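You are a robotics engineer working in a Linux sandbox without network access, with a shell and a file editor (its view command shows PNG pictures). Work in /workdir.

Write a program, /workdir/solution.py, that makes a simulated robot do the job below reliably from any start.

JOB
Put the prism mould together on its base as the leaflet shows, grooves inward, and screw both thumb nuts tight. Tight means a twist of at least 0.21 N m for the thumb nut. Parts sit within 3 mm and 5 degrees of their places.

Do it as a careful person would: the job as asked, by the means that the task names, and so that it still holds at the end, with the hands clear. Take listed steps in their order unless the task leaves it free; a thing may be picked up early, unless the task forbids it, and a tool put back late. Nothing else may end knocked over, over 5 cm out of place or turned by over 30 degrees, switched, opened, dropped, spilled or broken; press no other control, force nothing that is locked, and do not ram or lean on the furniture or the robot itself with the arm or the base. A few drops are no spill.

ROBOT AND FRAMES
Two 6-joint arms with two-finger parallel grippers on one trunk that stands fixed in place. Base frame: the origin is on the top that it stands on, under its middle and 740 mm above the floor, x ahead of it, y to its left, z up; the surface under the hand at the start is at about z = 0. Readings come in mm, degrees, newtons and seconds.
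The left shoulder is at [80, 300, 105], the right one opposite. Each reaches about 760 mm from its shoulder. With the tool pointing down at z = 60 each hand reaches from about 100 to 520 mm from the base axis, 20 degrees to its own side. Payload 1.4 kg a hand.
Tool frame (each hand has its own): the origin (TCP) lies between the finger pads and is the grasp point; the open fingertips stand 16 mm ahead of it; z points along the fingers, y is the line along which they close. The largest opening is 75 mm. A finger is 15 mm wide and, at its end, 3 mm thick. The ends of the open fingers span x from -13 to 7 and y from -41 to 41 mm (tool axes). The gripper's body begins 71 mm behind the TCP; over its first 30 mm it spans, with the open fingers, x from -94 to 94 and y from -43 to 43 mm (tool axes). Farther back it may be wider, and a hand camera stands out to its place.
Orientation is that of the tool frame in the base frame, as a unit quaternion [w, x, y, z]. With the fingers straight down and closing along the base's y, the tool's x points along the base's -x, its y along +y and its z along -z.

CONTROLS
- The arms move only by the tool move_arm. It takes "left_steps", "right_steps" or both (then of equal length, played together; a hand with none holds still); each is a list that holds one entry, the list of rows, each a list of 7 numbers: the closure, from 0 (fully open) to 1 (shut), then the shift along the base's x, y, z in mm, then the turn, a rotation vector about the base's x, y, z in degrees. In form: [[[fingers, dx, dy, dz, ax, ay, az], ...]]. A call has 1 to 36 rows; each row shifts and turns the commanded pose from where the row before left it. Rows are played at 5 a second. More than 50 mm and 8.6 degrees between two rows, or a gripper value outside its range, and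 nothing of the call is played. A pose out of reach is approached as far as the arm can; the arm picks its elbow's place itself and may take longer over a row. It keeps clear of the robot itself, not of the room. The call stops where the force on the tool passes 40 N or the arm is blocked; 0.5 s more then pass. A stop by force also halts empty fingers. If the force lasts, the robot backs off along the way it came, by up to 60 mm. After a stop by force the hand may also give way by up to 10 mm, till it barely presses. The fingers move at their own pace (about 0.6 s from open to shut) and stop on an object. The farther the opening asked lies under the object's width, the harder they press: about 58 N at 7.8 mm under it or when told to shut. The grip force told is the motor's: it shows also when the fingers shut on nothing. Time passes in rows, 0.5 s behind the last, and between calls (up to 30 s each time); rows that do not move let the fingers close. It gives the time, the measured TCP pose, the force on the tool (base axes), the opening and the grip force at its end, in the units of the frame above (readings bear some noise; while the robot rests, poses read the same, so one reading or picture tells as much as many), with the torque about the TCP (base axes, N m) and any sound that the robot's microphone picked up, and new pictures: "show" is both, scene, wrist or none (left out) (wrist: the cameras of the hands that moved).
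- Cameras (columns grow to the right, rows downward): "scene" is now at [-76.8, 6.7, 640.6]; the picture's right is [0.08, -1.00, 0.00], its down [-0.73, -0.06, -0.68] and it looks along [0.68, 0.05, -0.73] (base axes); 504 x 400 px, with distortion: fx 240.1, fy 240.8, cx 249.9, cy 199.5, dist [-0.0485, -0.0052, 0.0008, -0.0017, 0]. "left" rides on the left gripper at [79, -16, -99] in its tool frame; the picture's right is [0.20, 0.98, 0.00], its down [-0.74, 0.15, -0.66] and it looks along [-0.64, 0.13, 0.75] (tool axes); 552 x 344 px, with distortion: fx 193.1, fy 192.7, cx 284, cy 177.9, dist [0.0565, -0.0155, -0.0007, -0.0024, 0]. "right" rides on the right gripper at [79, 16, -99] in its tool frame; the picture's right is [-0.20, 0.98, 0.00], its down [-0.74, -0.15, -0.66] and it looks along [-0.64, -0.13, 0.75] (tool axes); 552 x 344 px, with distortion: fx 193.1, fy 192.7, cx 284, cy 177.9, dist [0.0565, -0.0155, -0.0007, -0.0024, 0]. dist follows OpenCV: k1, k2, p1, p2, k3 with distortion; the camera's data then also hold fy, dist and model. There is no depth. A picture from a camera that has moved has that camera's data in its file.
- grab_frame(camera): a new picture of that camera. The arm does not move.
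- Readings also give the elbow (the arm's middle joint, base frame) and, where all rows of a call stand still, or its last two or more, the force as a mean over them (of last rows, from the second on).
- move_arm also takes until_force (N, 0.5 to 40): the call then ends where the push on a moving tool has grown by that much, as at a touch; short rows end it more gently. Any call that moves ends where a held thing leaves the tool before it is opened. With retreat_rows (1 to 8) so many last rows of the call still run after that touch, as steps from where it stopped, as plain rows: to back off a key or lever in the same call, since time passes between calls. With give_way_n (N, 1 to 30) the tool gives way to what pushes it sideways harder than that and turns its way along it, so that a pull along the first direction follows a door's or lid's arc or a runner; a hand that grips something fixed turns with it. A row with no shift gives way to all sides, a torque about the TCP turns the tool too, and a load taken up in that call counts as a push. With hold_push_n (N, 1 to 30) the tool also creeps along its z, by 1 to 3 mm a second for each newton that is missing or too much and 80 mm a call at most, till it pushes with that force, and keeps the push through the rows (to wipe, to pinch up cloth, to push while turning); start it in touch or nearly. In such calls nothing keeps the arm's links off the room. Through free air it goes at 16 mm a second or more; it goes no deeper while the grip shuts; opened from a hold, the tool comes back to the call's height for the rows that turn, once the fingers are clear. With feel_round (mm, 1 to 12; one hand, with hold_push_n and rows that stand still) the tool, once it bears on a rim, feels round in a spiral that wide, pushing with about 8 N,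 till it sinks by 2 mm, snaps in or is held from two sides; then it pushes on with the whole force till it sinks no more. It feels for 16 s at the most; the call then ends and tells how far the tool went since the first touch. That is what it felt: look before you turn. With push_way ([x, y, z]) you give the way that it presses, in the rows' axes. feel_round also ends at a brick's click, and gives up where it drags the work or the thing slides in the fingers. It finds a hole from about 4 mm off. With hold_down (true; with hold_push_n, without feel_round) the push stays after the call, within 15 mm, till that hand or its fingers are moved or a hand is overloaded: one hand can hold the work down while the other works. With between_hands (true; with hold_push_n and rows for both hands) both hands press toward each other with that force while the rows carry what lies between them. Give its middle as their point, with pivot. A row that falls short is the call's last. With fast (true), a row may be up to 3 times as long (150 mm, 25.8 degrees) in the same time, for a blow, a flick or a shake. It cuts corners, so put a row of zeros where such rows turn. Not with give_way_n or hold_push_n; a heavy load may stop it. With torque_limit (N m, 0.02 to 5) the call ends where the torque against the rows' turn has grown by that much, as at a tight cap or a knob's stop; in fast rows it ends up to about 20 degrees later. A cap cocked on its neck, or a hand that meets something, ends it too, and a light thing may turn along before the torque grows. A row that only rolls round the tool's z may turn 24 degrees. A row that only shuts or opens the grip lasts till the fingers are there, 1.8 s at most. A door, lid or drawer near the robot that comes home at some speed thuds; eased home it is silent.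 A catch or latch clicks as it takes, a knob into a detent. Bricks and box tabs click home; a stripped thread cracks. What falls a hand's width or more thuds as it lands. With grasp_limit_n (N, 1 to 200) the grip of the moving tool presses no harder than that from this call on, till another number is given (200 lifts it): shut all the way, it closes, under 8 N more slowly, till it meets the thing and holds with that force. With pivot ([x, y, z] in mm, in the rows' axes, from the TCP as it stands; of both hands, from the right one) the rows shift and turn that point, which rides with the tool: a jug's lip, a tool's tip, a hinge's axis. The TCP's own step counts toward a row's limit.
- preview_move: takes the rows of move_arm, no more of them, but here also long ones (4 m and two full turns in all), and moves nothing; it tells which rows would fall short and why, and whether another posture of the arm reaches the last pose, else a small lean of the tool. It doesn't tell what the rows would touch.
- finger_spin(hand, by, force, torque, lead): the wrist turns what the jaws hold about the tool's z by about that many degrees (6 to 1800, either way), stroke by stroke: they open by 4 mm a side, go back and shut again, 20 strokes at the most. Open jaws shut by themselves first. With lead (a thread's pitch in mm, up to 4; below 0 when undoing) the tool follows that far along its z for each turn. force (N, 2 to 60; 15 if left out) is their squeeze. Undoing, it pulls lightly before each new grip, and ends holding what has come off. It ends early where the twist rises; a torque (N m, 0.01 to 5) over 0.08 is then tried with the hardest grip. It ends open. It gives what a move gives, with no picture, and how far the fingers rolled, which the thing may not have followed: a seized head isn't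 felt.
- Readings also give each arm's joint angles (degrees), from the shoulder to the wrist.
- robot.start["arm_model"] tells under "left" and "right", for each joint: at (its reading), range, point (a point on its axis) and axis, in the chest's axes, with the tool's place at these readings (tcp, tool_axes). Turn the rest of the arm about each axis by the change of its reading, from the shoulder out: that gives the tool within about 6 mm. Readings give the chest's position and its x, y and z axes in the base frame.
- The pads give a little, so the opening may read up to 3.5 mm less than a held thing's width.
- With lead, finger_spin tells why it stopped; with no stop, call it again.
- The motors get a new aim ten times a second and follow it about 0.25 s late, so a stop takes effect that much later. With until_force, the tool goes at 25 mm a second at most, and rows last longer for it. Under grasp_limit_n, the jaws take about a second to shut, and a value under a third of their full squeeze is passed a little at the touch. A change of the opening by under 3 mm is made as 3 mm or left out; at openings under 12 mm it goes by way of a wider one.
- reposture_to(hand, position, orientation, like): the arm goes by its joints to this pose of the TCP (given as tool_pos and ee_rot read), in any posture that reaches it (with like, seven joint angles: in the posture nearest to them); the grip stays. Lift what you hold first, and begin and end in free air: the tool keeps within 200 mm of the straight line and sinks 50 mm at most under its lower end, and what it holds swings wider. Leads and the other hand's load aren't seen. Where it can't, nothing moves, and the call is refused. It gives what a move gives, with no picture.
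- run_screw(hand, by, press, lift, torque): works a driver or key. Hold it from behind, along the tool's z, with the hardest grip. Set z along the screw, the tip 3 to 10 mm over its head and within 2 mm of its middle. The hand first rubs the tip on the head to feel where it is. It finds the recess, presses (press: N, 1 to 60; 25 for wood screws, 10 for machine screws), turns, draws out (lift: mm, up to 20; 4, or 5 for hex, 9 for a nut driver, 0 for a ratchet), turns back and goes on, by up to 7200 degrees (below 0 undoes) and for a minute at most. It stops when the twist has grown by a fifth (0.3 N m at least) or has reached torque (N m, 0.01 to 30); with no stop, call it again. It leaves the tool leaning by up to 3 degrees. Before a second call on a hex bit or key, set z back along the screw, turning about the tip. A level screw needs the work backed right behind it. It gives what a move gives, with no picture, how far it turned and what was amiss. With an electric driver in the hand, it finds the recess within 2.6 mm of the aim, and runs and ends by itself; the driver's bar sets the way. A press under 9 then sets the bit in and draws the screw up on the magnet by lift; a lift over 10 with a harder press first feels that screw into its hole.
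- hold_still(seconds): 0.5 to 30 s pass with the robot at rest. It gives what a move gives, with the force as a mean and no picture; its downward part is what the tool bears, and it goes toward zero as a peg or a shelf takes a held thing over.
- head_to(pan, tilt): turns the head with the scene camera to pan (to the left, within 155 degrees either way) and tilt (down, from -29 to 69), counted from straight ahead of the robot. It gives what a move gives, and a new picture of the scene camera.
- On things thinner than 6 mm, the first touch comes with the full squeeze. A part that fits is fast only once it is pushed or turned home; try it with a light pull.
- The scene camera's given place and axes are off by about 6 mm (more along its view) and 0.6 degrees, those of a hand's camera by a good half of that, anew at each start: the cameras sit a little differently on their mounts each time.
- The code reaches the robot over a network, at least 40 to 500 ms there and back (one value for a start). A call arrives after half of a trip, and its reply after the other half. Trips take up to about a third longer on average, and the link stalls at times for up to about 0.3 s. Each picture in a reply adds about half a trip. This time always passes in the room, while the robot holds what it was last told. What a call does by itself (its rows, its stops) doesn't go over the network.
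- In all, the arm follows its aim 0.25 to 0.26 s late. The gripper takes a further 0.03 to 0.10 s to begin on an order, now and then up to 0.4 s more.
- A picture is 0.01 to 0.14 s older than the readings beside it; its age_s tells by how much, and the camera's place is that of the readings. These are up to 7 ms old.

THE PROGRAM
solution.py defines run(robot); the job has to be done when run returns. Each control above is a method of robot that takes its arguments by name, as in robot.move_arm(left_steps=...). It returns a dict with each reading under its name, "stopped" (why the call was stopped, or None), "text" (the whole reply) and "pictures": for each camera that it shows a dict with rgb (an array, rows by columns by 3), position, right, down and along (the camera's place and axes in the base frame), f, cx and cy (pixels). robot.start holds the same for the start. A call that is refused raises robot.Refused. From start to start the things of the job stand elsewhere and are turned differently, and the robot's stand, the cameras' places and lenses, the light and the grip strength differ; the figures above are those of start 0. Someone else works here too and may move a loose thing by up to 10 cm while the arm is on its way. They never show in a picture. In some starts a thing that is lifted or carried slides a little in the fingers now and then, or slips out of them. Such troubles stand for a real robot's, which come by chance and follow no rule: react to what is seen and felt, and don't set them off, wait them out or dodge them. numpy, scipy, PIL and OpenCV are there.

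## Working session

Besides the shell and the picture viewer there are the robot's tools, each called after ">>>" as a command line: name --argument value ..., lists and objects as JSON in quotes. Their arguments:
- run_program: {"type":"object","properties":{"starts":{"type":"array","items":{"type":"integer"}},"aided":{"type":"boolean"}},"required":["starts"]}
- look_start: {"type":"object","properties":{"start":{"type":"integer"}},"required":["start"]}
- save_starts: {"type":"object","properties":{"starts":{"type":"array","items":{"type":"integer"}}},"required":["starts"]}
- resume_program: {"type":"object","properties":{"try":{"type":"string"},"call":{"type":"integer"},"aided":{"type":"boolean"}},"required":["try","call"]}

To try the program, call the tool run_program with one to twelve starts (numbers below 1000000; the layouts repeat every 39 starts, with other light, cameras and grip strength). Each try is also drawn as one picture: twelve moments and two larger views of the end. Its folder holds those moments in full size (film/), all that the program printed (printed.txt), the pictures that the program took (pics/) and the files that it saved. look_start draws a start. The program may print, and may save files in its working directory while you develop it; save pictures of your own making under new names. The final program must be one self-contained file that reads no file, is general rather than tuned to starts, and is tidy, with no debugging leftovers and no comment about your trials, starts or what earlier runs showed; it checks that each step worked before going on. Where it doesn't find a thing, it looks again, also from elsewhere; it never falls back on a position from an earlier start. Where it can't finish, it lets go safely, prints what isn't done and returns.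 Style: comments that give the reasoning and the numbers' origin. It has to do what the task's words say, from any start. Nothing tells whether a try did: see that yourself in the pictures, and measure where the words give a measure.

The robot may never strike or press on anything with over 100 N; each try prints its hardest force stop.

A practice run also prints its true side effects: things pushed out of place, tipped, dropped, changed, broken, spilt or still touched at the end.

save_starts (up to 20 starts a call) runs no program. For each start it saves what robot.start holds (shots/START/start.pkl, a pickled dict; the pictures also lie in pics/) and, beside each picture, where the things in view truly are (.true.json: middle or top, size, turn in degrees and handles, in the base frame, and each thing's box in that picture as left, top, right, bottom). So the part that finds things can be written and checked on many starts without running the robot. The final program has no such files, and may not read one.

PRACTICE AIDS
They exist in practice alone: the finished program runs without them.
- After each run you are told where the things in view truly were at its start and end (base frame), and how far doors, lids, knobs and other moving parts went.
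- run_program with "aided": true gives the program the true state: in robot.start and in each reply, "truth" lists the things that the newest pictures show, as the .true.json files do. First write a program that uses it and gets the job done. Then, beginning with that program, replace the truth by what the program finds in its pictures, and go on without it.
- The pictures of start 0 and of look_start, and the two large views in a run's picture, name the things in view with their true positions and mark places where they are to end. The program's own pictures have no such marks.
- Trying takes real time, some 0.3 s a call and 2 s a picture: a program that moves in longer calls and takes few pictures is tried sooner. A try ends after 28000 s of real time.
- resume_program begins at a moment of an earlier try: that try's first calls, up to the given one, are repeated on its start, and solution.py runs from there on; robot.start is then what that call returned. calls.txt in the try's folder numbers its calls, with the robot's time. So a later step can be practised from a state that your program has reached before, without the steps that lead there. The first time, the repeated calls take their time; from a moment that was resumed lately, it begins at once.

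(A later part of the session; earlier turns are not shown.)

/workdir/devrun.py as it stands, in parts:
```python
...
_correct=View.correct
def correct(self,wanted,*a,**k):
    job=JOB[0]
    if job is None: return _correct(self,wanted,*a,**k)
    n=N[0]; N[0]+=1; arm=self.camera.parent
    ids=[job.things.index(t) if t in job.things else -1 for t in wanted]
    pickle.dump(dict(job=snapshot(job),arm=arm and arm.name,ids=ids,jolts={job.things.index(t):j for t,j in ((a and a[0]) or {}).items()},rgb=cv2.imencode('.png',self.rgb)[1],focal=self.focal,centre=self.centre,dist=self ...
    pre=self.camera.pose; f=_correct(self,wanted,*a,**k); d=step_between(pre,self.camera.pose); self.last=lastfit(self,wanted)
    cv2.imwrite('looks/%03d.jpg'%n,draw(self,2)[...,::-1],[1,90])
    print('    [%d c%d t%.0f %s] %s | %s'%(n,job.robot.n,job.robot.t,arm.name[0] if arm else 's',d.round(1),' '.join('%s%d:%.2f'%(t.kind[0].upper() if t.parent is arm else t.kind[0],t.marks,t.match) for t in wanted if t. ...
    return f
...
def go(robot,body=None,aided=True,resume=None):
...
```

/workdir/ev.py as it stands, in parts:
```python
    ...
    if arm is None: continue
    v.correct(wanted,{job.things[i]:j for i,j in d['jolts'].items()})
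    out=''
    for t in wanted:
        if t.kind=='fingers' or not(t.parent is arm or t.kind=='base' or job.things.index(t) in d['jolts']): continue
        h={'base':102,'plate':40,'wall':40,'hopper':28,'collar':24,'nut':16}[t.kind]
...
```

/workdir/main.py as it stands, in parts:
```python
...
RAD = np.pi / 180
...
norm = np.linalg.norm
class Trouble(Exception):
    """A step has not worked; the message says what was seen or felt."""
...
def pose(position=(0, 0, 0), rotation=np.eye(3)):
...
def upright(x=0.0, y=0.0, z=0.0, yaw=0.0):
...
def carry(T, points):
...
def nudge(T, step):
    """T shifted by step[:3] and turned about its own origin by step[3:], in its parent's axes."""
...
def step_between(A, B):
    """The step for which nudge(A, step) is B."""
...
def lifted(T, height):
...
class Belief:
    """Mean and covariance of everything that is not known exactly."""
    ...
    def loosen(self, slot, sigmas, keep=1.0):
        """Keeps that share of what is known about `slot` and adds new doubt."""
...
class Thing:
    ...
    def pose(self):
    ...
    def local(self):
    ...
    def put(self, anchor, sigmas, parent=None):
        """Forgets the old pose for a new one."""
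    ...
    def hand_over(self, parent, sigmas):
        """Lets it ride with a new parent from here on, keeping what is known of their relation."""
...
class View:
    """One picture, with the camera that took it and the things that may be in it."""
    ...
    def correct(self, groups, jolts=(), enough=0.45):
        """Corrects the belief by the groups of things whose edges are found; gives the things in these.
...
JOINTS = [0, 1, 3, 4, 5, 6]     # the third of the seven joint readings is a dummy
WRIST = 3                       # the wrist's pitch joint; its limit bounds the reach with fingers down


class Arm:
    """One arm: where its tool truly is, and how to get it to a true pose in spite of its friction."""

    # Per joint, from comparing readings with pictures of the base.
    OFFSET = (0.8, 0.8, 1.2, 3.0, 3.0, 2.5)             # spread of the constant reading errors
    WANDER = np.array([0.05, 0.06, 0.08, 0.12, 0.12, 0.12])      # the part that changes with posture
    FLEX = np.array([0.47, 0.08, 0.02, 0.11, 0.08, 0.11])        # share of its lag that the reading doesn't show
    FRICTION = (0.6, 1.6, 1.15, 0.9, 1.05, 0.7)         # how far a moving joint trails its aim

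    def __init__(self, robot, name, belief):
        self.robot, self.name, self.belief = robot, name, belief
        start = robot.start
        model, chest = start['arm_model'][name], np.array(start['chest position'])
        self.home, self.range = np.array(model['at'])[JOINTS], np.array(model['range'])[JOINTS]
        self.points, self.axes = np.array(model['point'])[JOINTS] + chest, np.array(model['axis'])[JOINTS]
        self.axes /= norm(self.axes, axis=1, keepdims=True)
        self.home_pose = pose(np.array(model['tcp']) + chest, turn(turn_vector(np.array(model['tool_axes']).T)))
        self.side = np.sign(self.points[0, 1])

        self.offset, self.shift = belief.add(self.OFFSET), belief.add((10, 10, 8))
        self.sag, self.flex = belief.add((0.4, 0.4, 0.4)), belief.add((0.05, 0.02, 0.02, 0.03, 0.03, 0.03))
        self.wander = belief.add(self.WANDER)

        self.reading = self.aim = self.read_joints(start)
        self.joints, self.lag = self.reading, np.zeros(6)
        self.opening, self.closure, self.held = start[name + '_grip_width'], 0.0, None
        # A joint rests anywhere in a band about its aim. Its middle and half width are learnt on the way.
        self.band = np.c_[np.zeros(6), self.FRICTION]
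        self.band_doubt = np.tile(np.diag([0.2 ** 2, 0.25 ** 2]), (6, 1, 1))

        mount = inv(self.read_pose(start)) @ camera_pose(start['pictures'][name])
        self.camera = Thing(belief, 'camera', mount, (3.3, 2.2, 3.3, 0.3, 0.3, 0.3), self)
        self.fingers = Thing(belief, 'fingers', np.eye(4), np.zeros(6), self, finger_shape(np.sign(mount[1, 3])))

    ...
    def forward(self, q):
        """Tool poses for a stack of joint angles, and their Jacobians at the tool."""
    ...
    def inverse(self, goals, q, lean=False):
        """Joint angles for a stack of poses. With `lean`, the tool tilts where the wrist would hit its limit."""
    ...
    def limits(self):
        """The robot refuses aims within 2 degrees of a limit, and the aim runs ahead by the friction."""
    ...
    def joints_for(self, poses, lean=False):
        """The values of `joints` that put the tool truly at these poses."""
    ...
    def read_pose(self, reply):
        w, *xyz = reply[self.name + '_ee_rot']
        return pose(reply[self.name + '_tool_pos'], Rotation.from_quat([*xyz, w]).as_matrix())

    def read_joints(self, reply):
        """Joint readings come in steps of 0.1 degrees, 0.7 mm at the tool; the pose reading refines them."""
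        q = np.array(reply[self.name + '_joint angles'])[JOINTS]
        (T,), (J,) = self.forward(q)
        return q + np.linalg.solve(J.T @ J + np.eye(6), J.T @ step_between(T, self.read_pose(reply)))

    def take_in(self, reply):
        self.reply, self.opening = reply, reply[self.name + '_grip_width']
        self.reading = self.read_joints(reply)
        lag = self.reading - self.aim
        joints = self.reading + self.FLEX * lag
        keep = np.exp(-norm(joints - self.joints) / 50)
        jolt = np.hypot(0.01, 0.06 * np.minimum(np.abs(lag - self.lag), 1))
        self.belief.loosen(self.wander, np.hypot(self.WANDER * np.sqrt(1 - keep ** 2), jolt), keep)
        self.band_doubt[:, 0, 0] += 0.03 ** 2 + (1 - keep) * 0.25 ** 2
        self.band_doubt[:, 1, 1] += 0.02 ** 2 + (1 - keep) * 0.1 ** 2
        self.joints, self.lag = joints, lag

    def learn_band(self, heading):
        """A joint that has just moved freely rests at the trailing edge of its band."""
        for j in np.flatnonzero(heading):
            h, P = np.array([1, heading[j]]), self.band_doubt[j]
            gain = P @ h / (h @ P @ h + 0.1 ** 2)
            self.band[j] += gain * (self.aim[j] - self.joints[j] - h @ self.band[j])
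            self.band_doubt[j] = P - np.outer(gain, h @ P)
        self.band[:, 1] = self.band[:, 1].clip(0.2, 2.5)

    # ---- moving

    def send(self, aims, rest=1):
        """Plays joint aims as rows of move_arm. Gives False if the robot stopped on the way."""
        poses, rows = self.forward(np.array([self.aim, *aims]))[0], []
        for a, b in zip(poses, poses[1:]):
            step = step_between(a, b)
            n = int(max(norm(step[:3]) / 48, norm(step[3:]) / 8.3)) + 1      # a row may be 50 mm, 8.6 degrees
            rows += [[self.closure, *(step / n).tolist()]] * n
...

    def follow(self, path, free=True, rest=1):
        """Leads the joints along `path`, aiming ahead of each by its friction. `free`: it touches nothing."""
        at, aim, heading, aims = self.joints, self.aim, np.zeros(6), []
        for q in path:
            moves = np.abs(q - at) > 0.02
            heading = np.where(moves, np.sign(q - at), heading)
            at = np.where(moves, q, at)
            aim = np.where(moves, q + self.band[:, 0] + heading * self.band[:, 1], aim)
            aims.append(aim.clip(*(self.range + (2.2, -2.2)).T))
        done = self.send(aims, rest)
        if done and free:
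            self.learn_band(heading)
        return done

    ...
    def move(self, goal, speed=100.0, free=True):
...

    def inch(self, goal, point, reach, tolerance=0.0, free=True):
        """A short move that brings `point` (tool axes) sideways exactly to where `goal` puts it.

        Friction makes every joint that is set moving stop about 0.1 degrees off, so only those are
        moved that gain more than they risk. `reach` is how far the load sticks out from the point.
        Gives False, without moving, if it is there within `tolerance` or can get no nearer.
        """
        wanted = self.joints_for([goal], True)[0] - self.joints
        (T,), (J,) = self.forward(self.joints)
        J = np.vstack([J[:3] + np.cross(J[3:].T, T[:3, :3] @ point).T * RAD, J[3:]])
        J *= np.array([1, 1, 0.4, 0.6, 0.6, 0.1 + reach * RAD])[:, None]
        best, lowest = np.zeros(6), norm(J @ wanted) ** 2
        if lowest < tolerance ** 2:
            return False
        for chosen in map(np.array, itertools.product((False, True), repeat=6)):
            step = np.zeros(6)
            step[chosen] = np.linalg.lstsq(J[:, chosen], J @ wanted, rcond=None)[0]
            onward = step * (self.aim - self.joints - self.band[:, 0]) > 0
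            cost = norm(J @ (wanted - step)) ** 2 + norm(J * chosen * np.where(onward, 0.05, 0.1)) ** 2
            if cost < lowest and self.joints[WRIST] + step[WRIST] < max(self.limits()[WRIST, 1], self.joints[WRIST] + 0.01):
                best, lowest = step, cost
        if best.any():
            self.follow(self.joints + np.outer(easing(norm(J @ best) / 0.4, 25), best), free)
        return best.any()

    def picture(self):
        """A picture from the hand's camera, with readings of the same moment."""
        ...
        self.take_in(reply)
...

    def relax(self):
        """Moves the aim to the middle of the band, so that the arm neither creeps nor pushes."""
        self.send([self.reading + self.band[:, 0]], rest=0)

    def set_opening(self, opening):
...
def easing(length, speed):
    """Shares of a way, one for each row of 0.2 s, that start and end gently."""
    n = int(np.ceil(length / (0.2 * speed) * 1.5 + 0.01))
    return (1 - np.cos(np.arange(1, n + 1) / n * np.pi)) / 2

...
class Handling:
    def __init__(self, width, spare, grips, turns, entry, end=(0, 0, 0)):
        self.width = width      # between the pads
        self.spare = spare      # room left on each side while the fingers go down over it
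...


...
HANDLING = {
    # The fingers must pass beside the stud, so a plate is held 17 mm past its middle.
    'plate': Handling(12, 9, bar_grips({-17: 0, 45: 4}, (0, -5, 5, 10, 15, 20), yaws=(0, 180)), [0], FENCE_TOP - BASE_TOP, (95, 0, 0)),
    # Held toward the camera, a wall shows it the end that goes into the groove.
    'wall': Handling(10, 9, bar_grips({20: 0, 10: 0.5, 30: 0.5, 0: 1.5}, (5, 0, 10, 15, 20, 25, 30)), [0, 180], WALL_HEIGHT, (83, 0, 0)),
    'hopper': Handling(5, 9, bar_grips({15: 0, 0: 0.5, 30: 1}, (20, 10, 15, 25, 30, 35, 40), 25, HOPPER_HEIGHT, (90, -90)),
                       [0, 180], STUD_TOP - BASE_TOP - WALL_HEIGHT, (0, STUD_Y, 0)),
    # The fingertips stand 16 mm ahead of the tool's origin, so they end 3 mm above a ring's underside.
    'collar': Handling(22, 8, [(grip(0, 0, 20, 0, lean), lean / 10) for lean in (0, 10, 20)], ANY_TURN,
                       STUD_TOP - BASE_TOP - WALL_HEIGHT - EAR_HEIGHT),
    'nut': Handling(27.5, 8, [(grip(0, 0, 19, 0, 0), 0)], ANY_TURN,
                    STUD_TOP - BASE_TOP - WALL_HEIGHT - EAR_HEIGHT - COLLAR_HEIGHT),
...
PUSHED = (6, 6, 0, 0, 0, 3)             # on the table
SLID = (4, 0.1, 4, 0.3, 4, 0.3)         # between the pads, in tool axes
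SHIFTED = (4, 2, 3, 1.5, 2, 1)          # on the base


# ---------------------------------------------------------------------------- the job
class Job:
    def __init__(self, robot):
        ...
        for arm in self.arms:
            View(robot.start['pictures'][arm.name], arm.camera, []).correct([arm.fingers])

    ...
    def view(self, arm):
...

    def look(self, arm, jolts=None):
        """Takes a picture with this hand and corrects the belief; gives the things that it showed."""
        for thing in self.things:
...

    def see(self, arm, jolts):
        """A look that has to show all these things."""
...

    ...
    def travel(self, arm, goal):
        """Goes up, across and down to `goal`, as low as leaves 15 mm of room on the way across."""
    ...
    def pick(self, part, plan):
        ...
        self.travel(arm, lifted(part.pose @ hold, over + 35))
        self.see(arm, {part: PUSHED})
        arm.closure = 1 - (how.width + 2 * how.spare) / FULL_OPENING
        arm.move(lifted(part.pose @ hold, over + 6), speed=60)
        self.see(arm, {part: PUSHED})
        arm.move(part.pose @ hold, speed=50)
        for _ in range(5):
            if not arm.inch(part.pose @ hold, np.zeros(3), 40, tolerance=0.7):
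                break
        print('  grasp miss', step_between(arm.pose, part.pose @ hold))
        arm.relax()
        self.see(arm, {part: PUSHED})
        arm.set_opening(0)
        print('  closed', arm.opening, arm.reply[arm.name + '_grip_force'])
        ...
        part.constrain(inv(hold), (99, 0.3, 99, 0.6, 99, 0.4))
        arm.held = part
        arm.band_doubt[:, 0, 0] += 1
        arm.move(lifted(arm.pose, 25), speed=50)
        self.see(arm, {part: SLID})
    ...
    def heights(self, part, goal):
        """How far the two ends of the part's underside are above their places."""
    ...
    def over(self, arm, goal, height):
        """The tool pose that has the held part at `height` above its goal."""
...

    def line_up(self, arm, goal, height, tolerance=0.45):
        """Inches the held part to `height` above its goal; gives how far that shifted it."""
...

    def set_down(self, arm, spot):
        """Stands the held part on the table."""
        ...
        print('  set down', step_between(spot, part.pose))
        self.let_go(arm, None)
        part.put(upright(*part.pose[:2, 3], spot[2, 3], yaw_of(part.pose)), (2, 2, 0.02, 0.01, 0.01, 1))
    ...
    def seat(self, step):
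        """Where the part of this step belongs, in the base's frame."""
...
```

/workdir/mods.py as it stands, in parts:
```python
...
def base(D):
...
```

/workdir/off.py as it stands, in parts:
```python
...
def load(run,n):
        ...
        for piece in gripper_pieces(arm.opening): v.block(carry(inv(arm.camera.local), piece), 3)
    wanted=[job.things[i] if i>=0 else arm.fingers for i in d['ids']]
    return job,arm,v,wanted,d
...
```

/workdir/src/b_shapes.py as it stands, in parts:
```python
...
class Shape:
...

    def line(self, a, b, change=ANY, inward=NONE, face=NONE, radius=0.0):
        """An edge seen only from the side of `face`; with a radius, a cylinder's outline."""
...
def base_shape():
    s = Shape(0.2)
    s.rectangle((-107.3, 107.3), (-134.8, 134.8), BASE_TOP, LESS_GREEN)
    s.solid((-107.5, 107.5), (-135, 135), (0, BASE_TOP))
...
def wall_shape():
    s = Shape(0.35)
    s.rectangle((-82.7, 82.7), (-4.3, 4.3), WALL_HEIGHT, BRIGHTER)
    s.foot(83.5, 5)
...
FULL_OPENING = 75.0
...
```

```bash
cd /workdir && python - <<'E'
def sub(f,a,b):
    s=open(f).read(); assert s.count(a)==1,(f,a,s.count(a)); open(f,'w').write(s.replace(a,b))
sub('src/b_shapes.py',"(-107.3, 107.3), (-134.8, 134.8)","(-107.1, 107.1), (-134.3, 134.3)")
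sub('src/b_shapes.py',"(-4.3, 4.3)","(-4.25, 4.25)")
f='src/d_arm.py'
s=open(f).read()
s=s.replace("WRIST = 3                       # the wrist's pitch joint; its limit bounds the reach with fingers down",
"SHOULDER, WRIST = 1, 3          # pitch joints; the wrist's limit bounds the reach with fingers down")
a=s.index("    FRICTION ="); b=s.index("\n",a)
s=s[:a]+'''    FRICTION = (0.55, 1.3, 1.1, 0.8, 0.85, 0.65)        # how far a moving joint trails its aim
    STICTION = np.array([0.15, 0.5, 0.4, 0.4, 0.25, 0.2])       # a shorter step may not break it loose
    COMPLIANCE = np.array([0.7, 0.7, 0.65, 7, 7.5, 7])  # degrees that it yields to a load of 1 N m'''+s[b:]
s=s.replace("np.diag([0.2 ** 2, 0.25 ** 2])","np.diag([0.2 ** 2, 0.2 ** 2])")
s=s.replace('''        self.band_doubt[:, 0, 0] += 0.03 ** 2 + (1 - keep) * 0.25 ** 2
        self.band_doubt[:, 1, 1] += 0.02 ** 2 + (1 - keep) * 0.1 ** 2
''','''        self.band_doubt += np.diag([0.02 ** 2 + (1 - keep) * 0.15 ** 2, 0.01 ** 2 + (1 - keep) * 0.07 ** 2])
''')
a=s.index("    def learn_band("); b=s.index("    # ---- moving")
s=s[:a]+'''    def middle(self, q):
        """For a stack of postures, how far from them the aim must lie to carry the load and push no way."""
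        T, J = self.forward(q)
        centre, weight = self.load
        lift = J[:, 2] / RAD + np.cross(J[:, 3:].transpose(0, 2, 1), (T[:, :3, :3] @ centre)[:, None])[..., 2]
        return self.band[:, 0] + self.COMPLIANCE * weight * lift / 1000

    def learn_band(self, heading, shortfall):
        """A joint that has just moved freely has stopped at the trailing edge of its band."""
        for j in np.flatnonzero(heading):
            h, P = np.array([1, heading[j]]), self.band_doubt[j]
            gain = P @ h / (h @ P @ h + 0.13 ** 2)
            self.band[j] += gain * np.clip(shortfall[j], -0.7, 0.7)
            self.band_doubt[j] = P - np.outer(gain, h @ P)

'''+s[b:]
s=s.replace("self.opening, self.closure, self.held = start[name + '_grip_width'], 0.0, None","self.opening, self.closure = start[name + '_grip_width'], 0.0\n        self.held, self.load = None, NO_LOAD")
s=s.replace("class Arm:","NO_LOAD = np.zeros(3), 0.0      # centre in tool axes, weight in newtons\n\n\nclass Arm:").replace("fingers down\n\n\nNO_LOAD","fingers down\nNO_LOAD")
a=s.index("    def follow("); b=s.index("    def line(")
s=s[:a]+'''    def follow(self, path, free=True):
        """Leads the joints along `path`, aiming ahead of each by its friction.

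        A joint left at the edge of its band slips on later, so in `free` air the aim ends in the middle.
        """
        start = at = turned_at = self.joints
        heading, aims = np.zeros(6), []
        for q, middle in zip(path, self.middle(np.array(path))):
            way = np.where(np.abs(q - at) > 0.02, np.sign(q - at), 0)
            turned_at = np.where(way * heading < 0, at, turned_at)
            heading, at = np.where(way, way, heading), np.where(way, q, at)
            aims.append(at + middle + heading * self.band[:, 1])
        aims += [aims[-1]] + [at + middle] * free
        done = self.send(np.clip(aims, *(self.range + (2.2, -2.2)).T), rest=0)
        if done and free:
            moved = np.abs(at - turned_at) > np.where(turned_at == start, self.STICTION, 0.45)
            self.learn_band(heading * moved, at - self.joints)
        self.last = at - start, at - self.joints
        return done

'''+s[b:]
a=s.index("    def inch("); b=s.index("    def picture(")
s=s[:a]+'''    def inch(self, goal, point, reach, hover, tolerance):
        """A short move after which `sink` would take `point` (tool axes) exactly where `goal` puts it.

        Friction makes every joint that is set moving stop about 0.1 degrees off, so only those are
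        moved that gain more than they risk. `reach` is how far the load sticks out from the point.
        Gives False, without moving, if that is so within `tolerance` at about `hover` above the goal.
        """
        wanted, J = self.joints_for([goal], True)[0] - self.joints, self.jacobian(point)
        sideways = (J - np.outer(J[:, SHOULDER], J[2] / J[2, SHOULDER])) * np.c_[[1, 1, 0, 0.5, 0.5, 0.05 + reach * RAD]]
        best, lowest = np.zeros(6), norm(sideways @ wanted) ** 2
        if lowest > tolerance ** 2:
            lowest = np.inf
            for chosen in map(np.array, itertools.product((False, True), repeat=6)):
                if chosen.any() and not chosen[SHOULDER]:
                    step = np.zeros(6)
                    step[chosen] = np.linalg.lstsq(sideways[:, chosen], sideways @ wanted, rcond=None)[0]
                    cost = norm(sideways @ (wanted - step)) ** 2 + norm(sideways * chosen * 0.1) ** 2
                    if cost < lowest and step[WRIST] <= max(self.limits()[WRIST, 1] - self.joints[WRIST], 0):
                        best, lowest = step, cost
        too_low = hover - J[2] @ (best - wanted)
        if abs(too_low) > 2:
            best[SHOULDER] = too_low / J[2, SHOULDER]
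        if best.any():
            # A step too short to break a joint loose gets a run-up.
            run_up = self.joints - np.sign(best) * 0.5 * (np.abs(best) < self.STICTION)
            self.follow([run_up] * 2 * (run_up != self.joints).any() + [self.joints + best / 2, self.joints + best])
        return best.any()

    def sink(self, point, depth):
        """Lowers `point` by the shoulder alone: however that joint sticks and slips, the way is the same."""
        step = np.eye(6)[SHOULDER] * -depth / self.jacobian(point)[2, SHOULDER]
        self.follow(self.joints + np.outer((0.25, 0.5, 0.75, 1), step), free=False)

    def jacobian(self, point):
        (T,), (J,) = self.forward(self.joints)
        return np.vstack([J[:3] + np.cross(J[3:].T, T[:3, :3] @ point).T * RAD, J[3:]])

'''+s[b:]
s=s.replace("self.send([self.reading + self.band[:, 0]], rest=0)","self.send(self.joints + self.middle(self.joints), rest=0)")
s=s.replace('''    n = int(np.ceil(length / (0.2 * speed) * 1.5 + 0.01))
    return (1 - np.cos(np.arange(1, n + 1) / n * np.pi)) / 2''','''    n = int(np.ceil(length / (0.2 * speed) * 1.3 + 0.01))
    u = np.arange(1, n + 1) / n
    return u - 0.5 * np.sin(2 * np.pi * u) / (2 * np.pi)''')
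open(f,'w').write(s)

f='src/f_job.py'
s=open(f).read()
s=s.replace("    def __init__(self, width, spare, grips, turns, entry, end=(0, 0, 0)):\n","    def __init__(self, weight, width, spare, grips, turns, entry, end=(0, 0, 0)):\n        self.weight = weight    # from how far it pulls the arm down\n")
for a,b in (("Handling(12,","Handling(7.2, 12,"),("Handling(10,","Handling(5.2, 10,"),("Handling(5, ","Handling(5.5, 5, "),("Handling(22,","Handling(0.5, 22,"),("Handling(27.5,","Handling(0.7, 27.5,")): s=s.replace(a,b)
s=s.replace(".correct([arm.fingers])",".correct([[arm.fingers]])")
a=s.index("    def look("); b=s.index("    def see(")
s=s[:a]+'''    def look(self, arm, jolts=()):
        """Takes a picture with this hand and corrects the belief; gives the things that it showed."""
        for thing in self.things:
            if thing.parent is None:
                self.belief.loosen(thing.slot, (0.05, 0.05, 0, 0, 0, 0.02))
        mould = [self.base, *self.placed.values()]
        groups = [mould] + [[thing] for thing in self.things if thing not in mould]
        groups = [group for group in groups if norm(group[0].pose[:2, 3] - arm.pose[:2, 3]) < 160 + 40 * (group is mould)]
        if arm.opening > FULL_OPENING - 0.6 and arm.closure == 0:
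            groups.append([arm.fingers])
        return self.view(arm).correct(groups, jolts)

'''+s[b:]
s=s.replace('''        for _ in range(5):
            if not arm.inch(part.pose @ hold, np.zeros(3), 40, tolerance=0.7):
                break
        print('  grasp miss', step_between(arm.pose, part.pose @ hold))
        arm.relax()
        self.see(arm, {part: PUSHED})
''','''        self.see(arm, {part: PUSHED})
        for _ in range(4):
            if not arm.inch(part.pose @ hold, np.zeros(3), 40, hover=0, tolerance=1.0):
                break
        print('  grasp miss', step_between(arm.pose, part.pose @ hold))
''')
s=s.replace('''        arm.held = part
        arm.band_doubt[:, 0, 0] += 1
''','''        arm.held, arm.load = part, (carry(part.local, (0, 0, part.shape.boxes[:, 1, 2].max() / 2)), how.weight)
        arm.band_doubt[:, 0, 0] += (0.03 * how.weight) ** 2
''')
a=s.index("    def line_up("); b=s.index("    def set_down(")
s=s[:a]+'''    def line_up(self, arm, goal, entry):
        """Inches the held part over the mouth of its seat; gives how far that shifted it."""
        part, before = arm.held, arm.held.pose
        for tolerance in (0.5, 0.5, 0.5, 0.6, 0.6, 0.7, 0.7, 0.8, 0.9, 1.0):
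            if not arm.inch(self.over(arm, goal, entry), part.local[:3, 3], norm(HANDLING[part.kind].end), 5, tolerance):
                break
            print('     inch', step_between(lifted(goal, entry), part.pose), 'step', arm.last[0], 'short', arm.last[1])
        return norm(step_between(before, part.pose)[:3])

    def insert(self, arm, part, seat):
        """Lowers the held part into its seat, a function that gives its pose on the base."""
        how = HANDLING[part.kind]
        jolts = {self.base: PUSHED, part: SLID}

        def goal():
            return self.base.pose @ seat()

        aside = upright(15, -12 * np.sign(seat()[1, 3])) if part.kind == 'plate' else np.eye(4)
        self.travel(arm, self.over(arm, self.base.pose @ aside @ seat(), how.entry + 28))
        self.belief.loosen(part.slot, (0.7, 0.1, 0.7, 0.2, 0.7, 0.1))
        self.see(arm, jolts)
        arm.move(self.over(arm, goal(), how.entry + 7), speed=40)
        for attempt in range(5):
            for _ in range(4):
                self.see(arm, jolts)
                print('  align', step_between(lifted(goal(), how.entry), part.pose), 'short', arm.last[1])
                if self.line_up(arm, goal(), how.entry) < 3:
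                    break
            arm.sink(part.local[:3, 3], self.heights(part, goal()).mean() - how.entry + 4)
            print('  touch', step_between(lifted(goal(), how.entry), part.pose))
            arm.move(self.over(arm, goal(), how.entry - 13), speed=25, free=False)
            self.belief.loosen(self.base.slot, (0.3, 0.3, 0, 0, 0, 0.1))
            self.belief.loosen(part.slot, (0.3, 0.1, 0.3, 0.3, 0.5, 0.2))
            self.see(arm, jolts)
            print('  entered', self.heights(part, goal()) - how.entry, step_between(goal(), part.pose), arm.reply[arm.name + '_force'])
            if self.heights(part, goal()).max() < how.entry - 4.5:
                break
            arm.move(self.over(arm, goal(), how.entry + 8), speed=40, free=False)
            arm.relax()
        else:
            raise Trouble(f'the {part.kind} does not go in')
        for depth in (4, 10, 18):
            arm.move(self.over(arm, goal(), -depth), speed=40, free=False)
            print('  down', self.heights(part, goal()), step_between(goal(), part.pose), arm.reply[arm.name + '_force'])
            if self.heights(part, goal()).max() < 2:
                break
        self.belief.loosen(self.base.slot, (0.5, 0.5, 0, 0, 0, 0.2))
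        self.let_go(arm)
        part.put(seat(), PLAY, self.base)
        self.see(arm, {self.base: PUSHED, part: SHIFTED})
        print('  placed', step_between(seat(), part.local), part.match)

    def let_go(self, arm):
        part = arm.held
        part.hand_over(None, (0.5, 0.5, 0.5, 0.5, 0.5, 0.3))
        arm.held, arm.load = None, NO_LOAD
        arm.relax()
        arm.set_opening(HANDLING[part.kind].width + 8)
        arm.band_doubt[:, 0, 0] += (0.03 * HANDLING[part.kind].weight) ** 2
        arm.move(lifted(arm.pose, 35), speed=50)

'''+s[b:]
s=s.replace("self.let_go(arm, None)","self.let_go(arm)")
s=s.replace("SHIFTED = (4, 2, 3, 1.5, 2, 1)          # on the base\n","SHIFTED = (4, 2, 3, 1.5, 2, 1)          # on the base\nPLAY = (0.6, 0.6, 0.02, 0.1, 0.1, 0.3)  # what a seat leaves open\n")
open(f,'w').write(s)

f='devrun.py'
s=open(f).read()
s=s.replace("def correct(self,wanted,*a,**k):\n    job=JOB[0]\n    if job is None: return _correct(self,wanted,*a,**k)","def correct(self,groups,*a,**k):\n    job=JOB[0]; wanted=[t for g in groups for t in g]\n    if job is None: return _correct(self,groups,*a,**k)")
s=s.replace("f=_correct(self,wanted,*a,**k); d=","f=_correct(self,groups,*a,**k); d=")
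s=s.replace("ids=ids,","ids=[[job.things.index(t) if t in job.things else -1 for t in g] for g in groups],")
s=s.replace("((a and a[0]) or {}).items()","dict((a and a[0]) or {}).items()")
open(f,'w').write(s)
s=open('off.py').read()
s=s.replace("wanted=[job.things[i] if i>=0 else arm.fingers for i in d['ids']]","wanted=[[job.things[i] if i>=0 else arm.fingers for i in g] for g in d['ids']]; d['jolts']={job.things[i]:j for i,j in d['jolts'].items()}")
open('off.py','w').write(s)
s=open('ev.py').read()
s=s.replace("v.correct(wanted,{job.things[i]:j for i,j in d['jolts'].items()})","v.correct(wanted,d['jolts'])").replace("for t in wanted:","for t in sum(wanted,[]):").replace("job.things.index(t) in d","t in d")
open('ev.py','w').write(s)
E
sh build.sh; cat > mock.py <<'E'
"""dry run against a crude robot, to catch slips of the pen"""
import main,pickle,numpy as np,devrun,os,sys
from main import *
st=pickle.load(open('shots/0/start.pkl','rb'))
import json
tr=json.load(open('shots/0/pics/000_scene.true.json'))['things']
class R:
    Refused=RuntimeError
    def __init__(s):
        s.start=st; s.arms={n:Arm(s,n,Belief()) for n in('left','right')}; s.q={n:a.reading for n,a in s.arms.items()}; s.w={n:75 for n in s.q}
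    def reply(s):
        r=dict(st); r.update(stopped=None,text='',truth=tr)
        for n,a in s.arms.items():
            T=a.forward(s.q[n])[0][0]; q=np.insert(s.q[n],2,0); x,y,z,w=Rotation.from_matrix(T[:3,:3]).as_quat()
            r[n+'_tool_pos']=T[:3,3]; r[n+'_ee_rot']=[w,x,y,z]; r[n+'_joint angles']=q.tolist(); r[n+'_grip_width']=s.w[n]
        return r
    def grab_frame(s,camera): return s.reply()
    def move_arm(s,show=None,**k):
        for n,a in s.arms.items():
            for row in k.get(n+'_steps',[[]])[0]:
                a.aim=a.inverse(nudge(a.forward(a.aim)[0][0],np.array(row[1:]))[None],a.aim)[0]
                mid=a.aim-devrun.JOB[0].arms[n=='right'].middle(s.q[n])[0]; f=np.array(Arm.FRICTION)/(1+Arm.FLEX)
                s.q[n]=np.clip(s.q[n],mid-f,mid+f); s.w[n]=max(75*(1-row[0]),W[0])
        return s.reply()
W=[0]
_pick=Job.pick
def pick(self,part,plan): W[0]=HANDLING[part.kind].width; _pick(self,part,plan)
Job.pick=pick
View.correct=lambda s,g,j=(),**k:sum(g,[])
os.makedirs('/tmp/m',exist_ok=True); os.chdir('/tmp/m'); devrun.go(R())
E
python mock.py | cut -c1-200 | awk 'NR<25 || /STEP|Error|Trouble|File/'
```

```text
   TEXT 1 move_arm ['']
   TEXT 2 move_arm ['']
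   TEXT 4 move_arm ['']
   TEXT 5 move_arm ['']
   TEXT 6 move_arm ['']
   TEXT 7 move_arm ['']
   TEXT 8 move_arm ['']
CALL 8 t 0.0
STEP ('plate', 1)
choose left plate 0 0.801438523297919 0.2643399234823909
choose right plate 11 1094.5872332449994 1.8426159234371116
   TEXT 9 move_arm ['']
   TEXT 10 move_arm ['']
   TEXT 11 move_arm ['']
   TEXT 12 move_arm ['']
   TEXT 13 move_arm ['']
   TEXT 14 move_arm ['']
  grasp miss [-0.09 -0.23  0.1  -0.04  0.01 -0.05]
   TEXT 15 move_arm ['']
  closed 12 0.0
   TEXT 16 move_arm ['']
   TEXT 17 move_arm ['']
  held [-0.24 -0.   -0.1  -0.   -0.04  0.  ] [-0.5, 0.1, 0.0]
   TEXT 18 move_arm ['']
  File "/workdir/devrun.py", line 59, in go
  File "/workdir/main.py", line 1177, in assemble
  File "/workdir/devrun.py", line 46, in do
  File "/workdir/main.py", line 1164, in do
  File "/workdir/main.py", line 1082, in insert
  File "/workdir/main.py", line 1060, in line_up
  File "/workdir/main.py", line 826, in inch
TypeError: can't multiply sequence by non-int of type 'numpy.bool'
```

```bash
cd /workdir; cat src/a_geometry.py src/b_shapes.py
```

```text
"""Assembles the prism mould: end plates, walls, hopper, collars, thumb nuts (the leaflet's order).

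The parts fit with about 1.5 mm of lead-in, while the arms' readings are off by several
millimetres and degrees. So one Kalman filter holds the errors of both arms and cameras and the
pose of every part, and each picture corrects it by matching the parts' edges. All moves are
planned in that corrected frame. Units are mm and degrees throughout.
"""
import itertools
from collections import namedtuple

import cv2
import numpy as np
from scipy.spatial import ConvexHull
from scipy.spatial.transform import Rotation

RAD = np.pi / 180
inv = np.linalg.inv
norm = np.linalg.norm


class Trouble(Exception):
    """A step has not worked; the message says what was seen or felt."""


# ---------------------------------------------------------------------------- rigid motions

def turn(vector):
    """Rotation matrix (or a stack of them) of a rotation vector in degrees."""
    return Rotation.from_rotvec(np.array(vector, float), degrees=True).as_matrix()


def turn_vector(matrix):
    return Rotation.from_matrix(matrix).as_rotvec(degrees=True)


def pose(position=(0, 0, 0), rotation=np.eye(3)):
    T = np.eye(4)
    T[:3, :3], T[:3, 3] = rotation, position
    return T


def upright(x=0.0, y=0.0, z=0.0, yaw=0.0):
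    return pose((x, y, z), turn((0, 0, yaw)))


def yaw_of(T):
    return np.arctan2(T[1, 0], T[0, 0]) / RAD


def carry(T, points):
    return np.asarray(points) @ T[:3, :3].T + T[:3, 3]


def nudge(T, step):
    """T shifted by step[:3] and turned about its own origin by step[3:], in its parent's axes."""
    return pose(T[:3, 3] + step[:3], turn(step[3:]) @ T[:3, :3])


def step_between(A, B):
    """The step for which nudge(A, step) is B."""
    return np.r_[B[:3, 3] - A[:3, 3], turn_vector(B[:3, :3] @ A[:3, :3].T)]


def lifted(T, height):
    return upright(z=height) @ T


def twist_map(origin, axes=np.eye(3)):
    """Maps a small step about `origin`, in `axes`, to the same motion about the world's origin."""
    return np.block([[axes, np.cross(origin, axes.T).T * RAD], [np.zeros((3, 3)), axes]])


def corners(xs, ys, zs):
    return np.array(list(itertools.product(xs, ys, zs)), float)


FINGERS_DOWN = pose(rotation=np.diag([-1.0, 1.0, -1.0]))


# ---------------------------------------------------------------------------- the parts' shapes
# Sizes were measured by fitting these edges to hand-camera pictures. Each part's origin is the
# middle of its underside.

BASE_TOP = 10.0         # thickness of the base plate
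FENCE_TOP = 20.0        # top of the holders that take the end plates
WALL_HEIGHT = 40.0      # of walls and end plates alike
STUD_Y, STUD_TOP = 118.0, 102.0
PLATE_Y = 86.0          # middle of the holders' slots
GROOVES = (-75.0, -25.0, 25.0, 75.0)
HOPPER_HEIGHT, EAR_HEIGHT = 28.0, 8.0
COLLAR_HEIGHT, NUT_HEIGHT = 24.0, 16.0
TRAY_FLOOR = 4.0

# How a picture changes across an edge, going into the part: (brighter, greener, bluer).
ANY, BRIGHTER, DARKER = (0, 0, 0), (1, 0, 0), (-1, 0, 0)
LESS_GREEN, BLUER = (0, -1, 0), (0, 0, 1)
UP, NONE = (0, 0, 1), (0, 0, 0)


class Shape:
    """A part as points along its visible edges, and as boxes that hide what lies behind them."""
    SPACING = 2.0

    def __init__(self, slack):
        self._rows, self.boxes = [], []
        self.slack = slack      # how far its edges may seem off, as their chamfers catch the light

    def line(self, a, b, change=ANY, inward=NONE, face=NONE, radius=0.0):
        """An edge seen only from the side of `face`; with a radius, a cylinder's outline."""
        a, b = np.array(a, float), np.array(b, float)
        n = max(1, int(round(norm(b - a) / self.SPACING)))
        edge = self._rows[-1][-1] + 1 if self._rows else 0
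        for u in (np.arange(n) + 0.5) / n:
            self._rows.append([*(a + u * (b - a)), *((b - a) / n), *inward, *face, *change, radius, edge])

    def rim(self, points, z, change, skip=()):
        """The edges of a level face that lies to the left of the closed chain `points`."""
        points = np.c_[points, np.full(len(points), z)]
        for i, (a, b) in enumerate(zip(points, np.roll(points, -1, 0))):
            if i not in skip:
                self.line(a, b, change, np.cross(UP, b - a) / norm(b - a), UP)

    def rectangle(self, xs, ys, z, change, hole=False, skip=()):
        (x0, x1), (y0, y1) = sorted(xs), sorted(ys)
        self.rim([(x0, y0), (x1, y0), (x1, y1), (x0, y1)][::-1 if hole else 1], z, change, skip)

    def circle(self, y, z, radius, change, hole=False, sides=12, skip=()):
        angles = np.arange(sides) * 2 * np.pi / sides * (-1 if hole else 1)
        radius *= 2 / (1 + np.cos(np.pi / sides))       # the chords straddle the circle
        self.rim(np.c_[radius * np.cos(angles), y + radius * np.sin(angles)], z, change, skip)

    def foot(self, x, y, z=0.0):
        """The lower edges of a block with half sizes x and y."""
        for s in (1, -1):
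            self.line((-x, s * y, z), (x, s * y, z), face=(0, s, 0))
            self.line((s * x, -y, z), (s * x, y, z), face=(s, 0, 0))

    def cylinder(self, y, z0, z1, radius):
        for r in (radius, -radius):
            self.line((0, y, z0), (0, y, z1), radius=r)

    def solid(self, xs, ys, zs):
        self.boxes.append(np.sort(np.array([xs, ys, zs], float).T, 0))

    def finish(self):
        rows = np.array(self._rows)
        self.point, self.along, self.inward, self.face, self.change = np.split(rows[:, :15], 5, 1)
        self.radius, self.edge = rows[:, 15], rows[:, 16].astype(int)
        self.boxes = np.array(self.boxes).reshape(-1, 2, 3)
        return self


def base_shape():
    s = Shape(0.2)
    s.rectangle((-107.1, 107.1), (-134.3, 134.3), BASE_TOP, LESS_GREEN)
    s.solid((-107.5, 107.5), (-135, 135), (0, BASE_TOP))
    for v in (1, -1):
        s.cylinder(v * STUD_Y, 12, 74, 4.0)
        s.cylinder(v * STUD_Y, 84, 100.5, 3.85)
        s.circle(v * STUD_Y, 102.4, 3.0, ANY, sides=8)
        s.solid((-2.8, 2.8), (v * STUD_Y - 2.8, v * STUD_Y + 2.8), (BASE_TOP, STUD_TOP))
        for u in (1, -1):       # a holder: inner fence, outer fence, end stop
            s.rectangle((u * 83.6, u * 103.2), (v * 73.55, v * 78.15), FENCE_TOP, BRIGHTER)
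            s.rectangle((u * 70.1, u * 103.2), (v * 94.0, v * 98.5), FENCE_TOP, BRIGHTER)
            s.rectangle((u * 96.9, u * 101.6), (v * 79.5, v * 93), FENCE_TOP, BRIGHTER, skip=(0, 2))
            for x, ys in ((84, (73, 79)), (70.5, (93, 99.5)), (96, (79, 93))):
                s.solid((u * x, u * 103.5), (v * ys[0], v * ys[1]), (BASE_TOP, FENCE_TOP))
    return s.finish()


def plate_shape():
    """The grooves are on the -y side, 11 wide and 4 deep, and flare out at the top."""
    s = Shape(0.15)
    top = [(94.8, 6), (-94.8, 6), (-94.8, -6)]
    for x in GROOVES:
        top += [(x - 6.8, -6), (x - 6.8, -1.75), (x + 6.8, -1.75), (x + 6.8, -6)]
    s.rim(top + [(94.8, -6)], WALL_HEIGHT, BRIGHTER)
    s.solid((-95, 95), (-2, 6), (0, WALL_HEIGHT))
    s.line((-95, 6, 0), (95, 6, 0), face=(0, 1, 0))
    lands = np.r_[-95, np.add.outer(GROOVES, (-5.4, 5.4)).ravel(), 95].reshape(-1, 2)
    for x0, x1 in lands:
        s.solid((x0, x1), (-6, 0), (0, WALL_HEIGHT - 2.5))
        s.line((x0, -6, 0), (x1, -6, 0), face=(0, -1, 0))
        for x in (x0, x1):
            s.line((x, -6, 2), (x, -6, 36), face=(0, -1, 0))
    for x in (-95, 95):
        s.line((x, 6, 2), (x, 6, 38), face=(0, 1, 0))
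    return s.finish()


def wall_shape():
    s = Shape(0.35)
    s.rectangle((-82.7, 82.7), (-4.25, 4.25), WALL_HEIGHT, BRIGHTER)
    s.foot(83.5, 5)
    for x, y, _ in corners((-83.5, 83.5), (-5, 5), [0]):
        s.line((x, y, 2), (x, y, 38))
    s.solid((-83.5, 83.5), (-5, 5), (0, WALL_HEIGHT))
    return s.finish()


def hopper_shape():
    """A frame of 5 mm walls with two dividers along y, and an ear for each stud."""
    s = Shape(0.12)
    s.rectangle((-75, 75), (-85, 85), HOPPER_HEIGHT, BLUER)
    for xs in ((-70, -27.5), (-22.5, 22.5), (27.5, 70)):
        s.rectangle(xs, (-80, 80), HOPPER_HEIGHT, BLUER, hole=True)
    for v in (1, -1):
        s.solid((v * 70, v * 75), (-85, 85), (0, HOPPER_HEIGHT))
        s.solid((v * 22.5, v * 27.5), (-85, 85), (0, HOPPER_HEIGHT))
        s.solid((-75, 75), (v * 80, v * 85), (0, HOPPER_HEIGHT))
        s.solid((-13, 13), (v * 85, v * 130), (0, EAR_HEIGHT))
        s.circle(v * STUD_Y, EAR_HEIGHT, 4.65, BLUER, hole=True, sides=10)
        s.circle(v * STUD_Y, EAR_HEIGHT, 14, BLUER, skip=range(7, 11) if v > 0 else range(1, 5))
        s.line((v * 75, -85, 0), (v * 75, 85, 0), BLUER, (0, 0, 1), (v, 0, 0))
        for u in (1, -1):
            s.line((u * 13, v * 86, EAR_HEIGHT), (u * 13, v * 110, EAR_HEIGHT), BLUER, (-u, 0, 0), UP)
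            s.line((u * 13, v * 85, 0), (u * 75, v * 85, 0), BLUER, (0, 0, 1), (0, v, 0))
    return s.finish()


def ring_shape(radius, bore, height):
    s = Shape(0.15)
    s.circle(0, height, radius, BRIGHTER, sides=16)
    s.circle(0, height, bore, BRIGHTER, hole=True, sides=10)
    s.cylinder(0, 1, height - 1, radius)
    for a in np.arange(16) * 22.5:
        out, side = turn((0, 0, a)).T[:2]
        s.line(radius * (0.99 * out - 0.2 * side), radius * (0.99 * out + 0.2 * side), face=out)
    for a in (25 * RAD, 45 * RAD, 65 * RAD):
        x, y = radius * np.cos(a), radius * np.sin(a)
        s.solid((-x, x), (-y, y), (0, height))
    return s.finish()


SHAPES = {'base': base_shape(), 'plate': plate_shape(), 'wall': wall_shape(), 'hopper': hopper_shape(),
          'collar': ring_shape(11.0, 4.4, COLLAR_HEIGHT), 'nut': ring_shape(13.8, 4.0, NUT_HEIGHT)}

# A finger is a wedge. In tool axes, with y counted outward from its pad: the chain of its outer
# front edge from the tip back, and the edge of the pad that lies away from the camera.
FINGER_FRONT = np.array([(6.35, 3.03, 13.42), (6.63, 7.5, -12.37), (6.8, 24.98, -54.55), (6.35, 25.22, -61.87)])
FINGER_BACK = np.array([(-8.18, -0.34, 11.34), (-56.4, 2.63, -42.4)])
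FINGER_TIP = np.array([8.17, -0.31, 14.53])
FULL_OPENING = 75.0


def finger_shape(camera_side):
    """The outline of the fully open fingers; it shows the filter where the camera sits."""
    s = Shape(0.0)
    for v in (1, -1):
        tip, *front, back0, back1 = (np.vstack([FINGER_TIP, FINGER_FRONT, FINGER_BACK])
                                     + (0, FULL_OPENING / 2, 0)) * (1, v, 1)
        for a, b in list(zip(front, front[1:]))[:3 if v == camera_side else 2]:
            s.line(a + 0.1 * (b - a), a + 0.87 * (b - a), DARKER, (0, -v, 0))
        s.line(back0 + 0.05 * (back1 - back0), back0 + 0.7 * (back1 - back0), DARKER, (0, v, 0))
        s.line(tip, front[0], DARKER, (0, 0, -1))
    return s.finish()


def gripper_pieces(opening):
    """Convex pieces that enclose the fingers, their carriages and the gripper's body."""
    w = opening / 2
    pieces = [corners((-94, -6), (-45, 45), (-70, -95)), corners((-70, 7), (-w - 26, w + 26), (-61, -72))]
    for v in (1, -1):
        tip, knee, shoulder, root = (corners((7, back), (v * w, v * (w + thick)), [z]) for back, thick, z in
                                     ((-8, 3, 16), (-29, 7.5, -12), (-66, 25, -54), (-70, 25, -62)))
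        pieces += [np.vstack([tip, knee]), np.vstack([knee, shoulder, root])]
    return pieces
```

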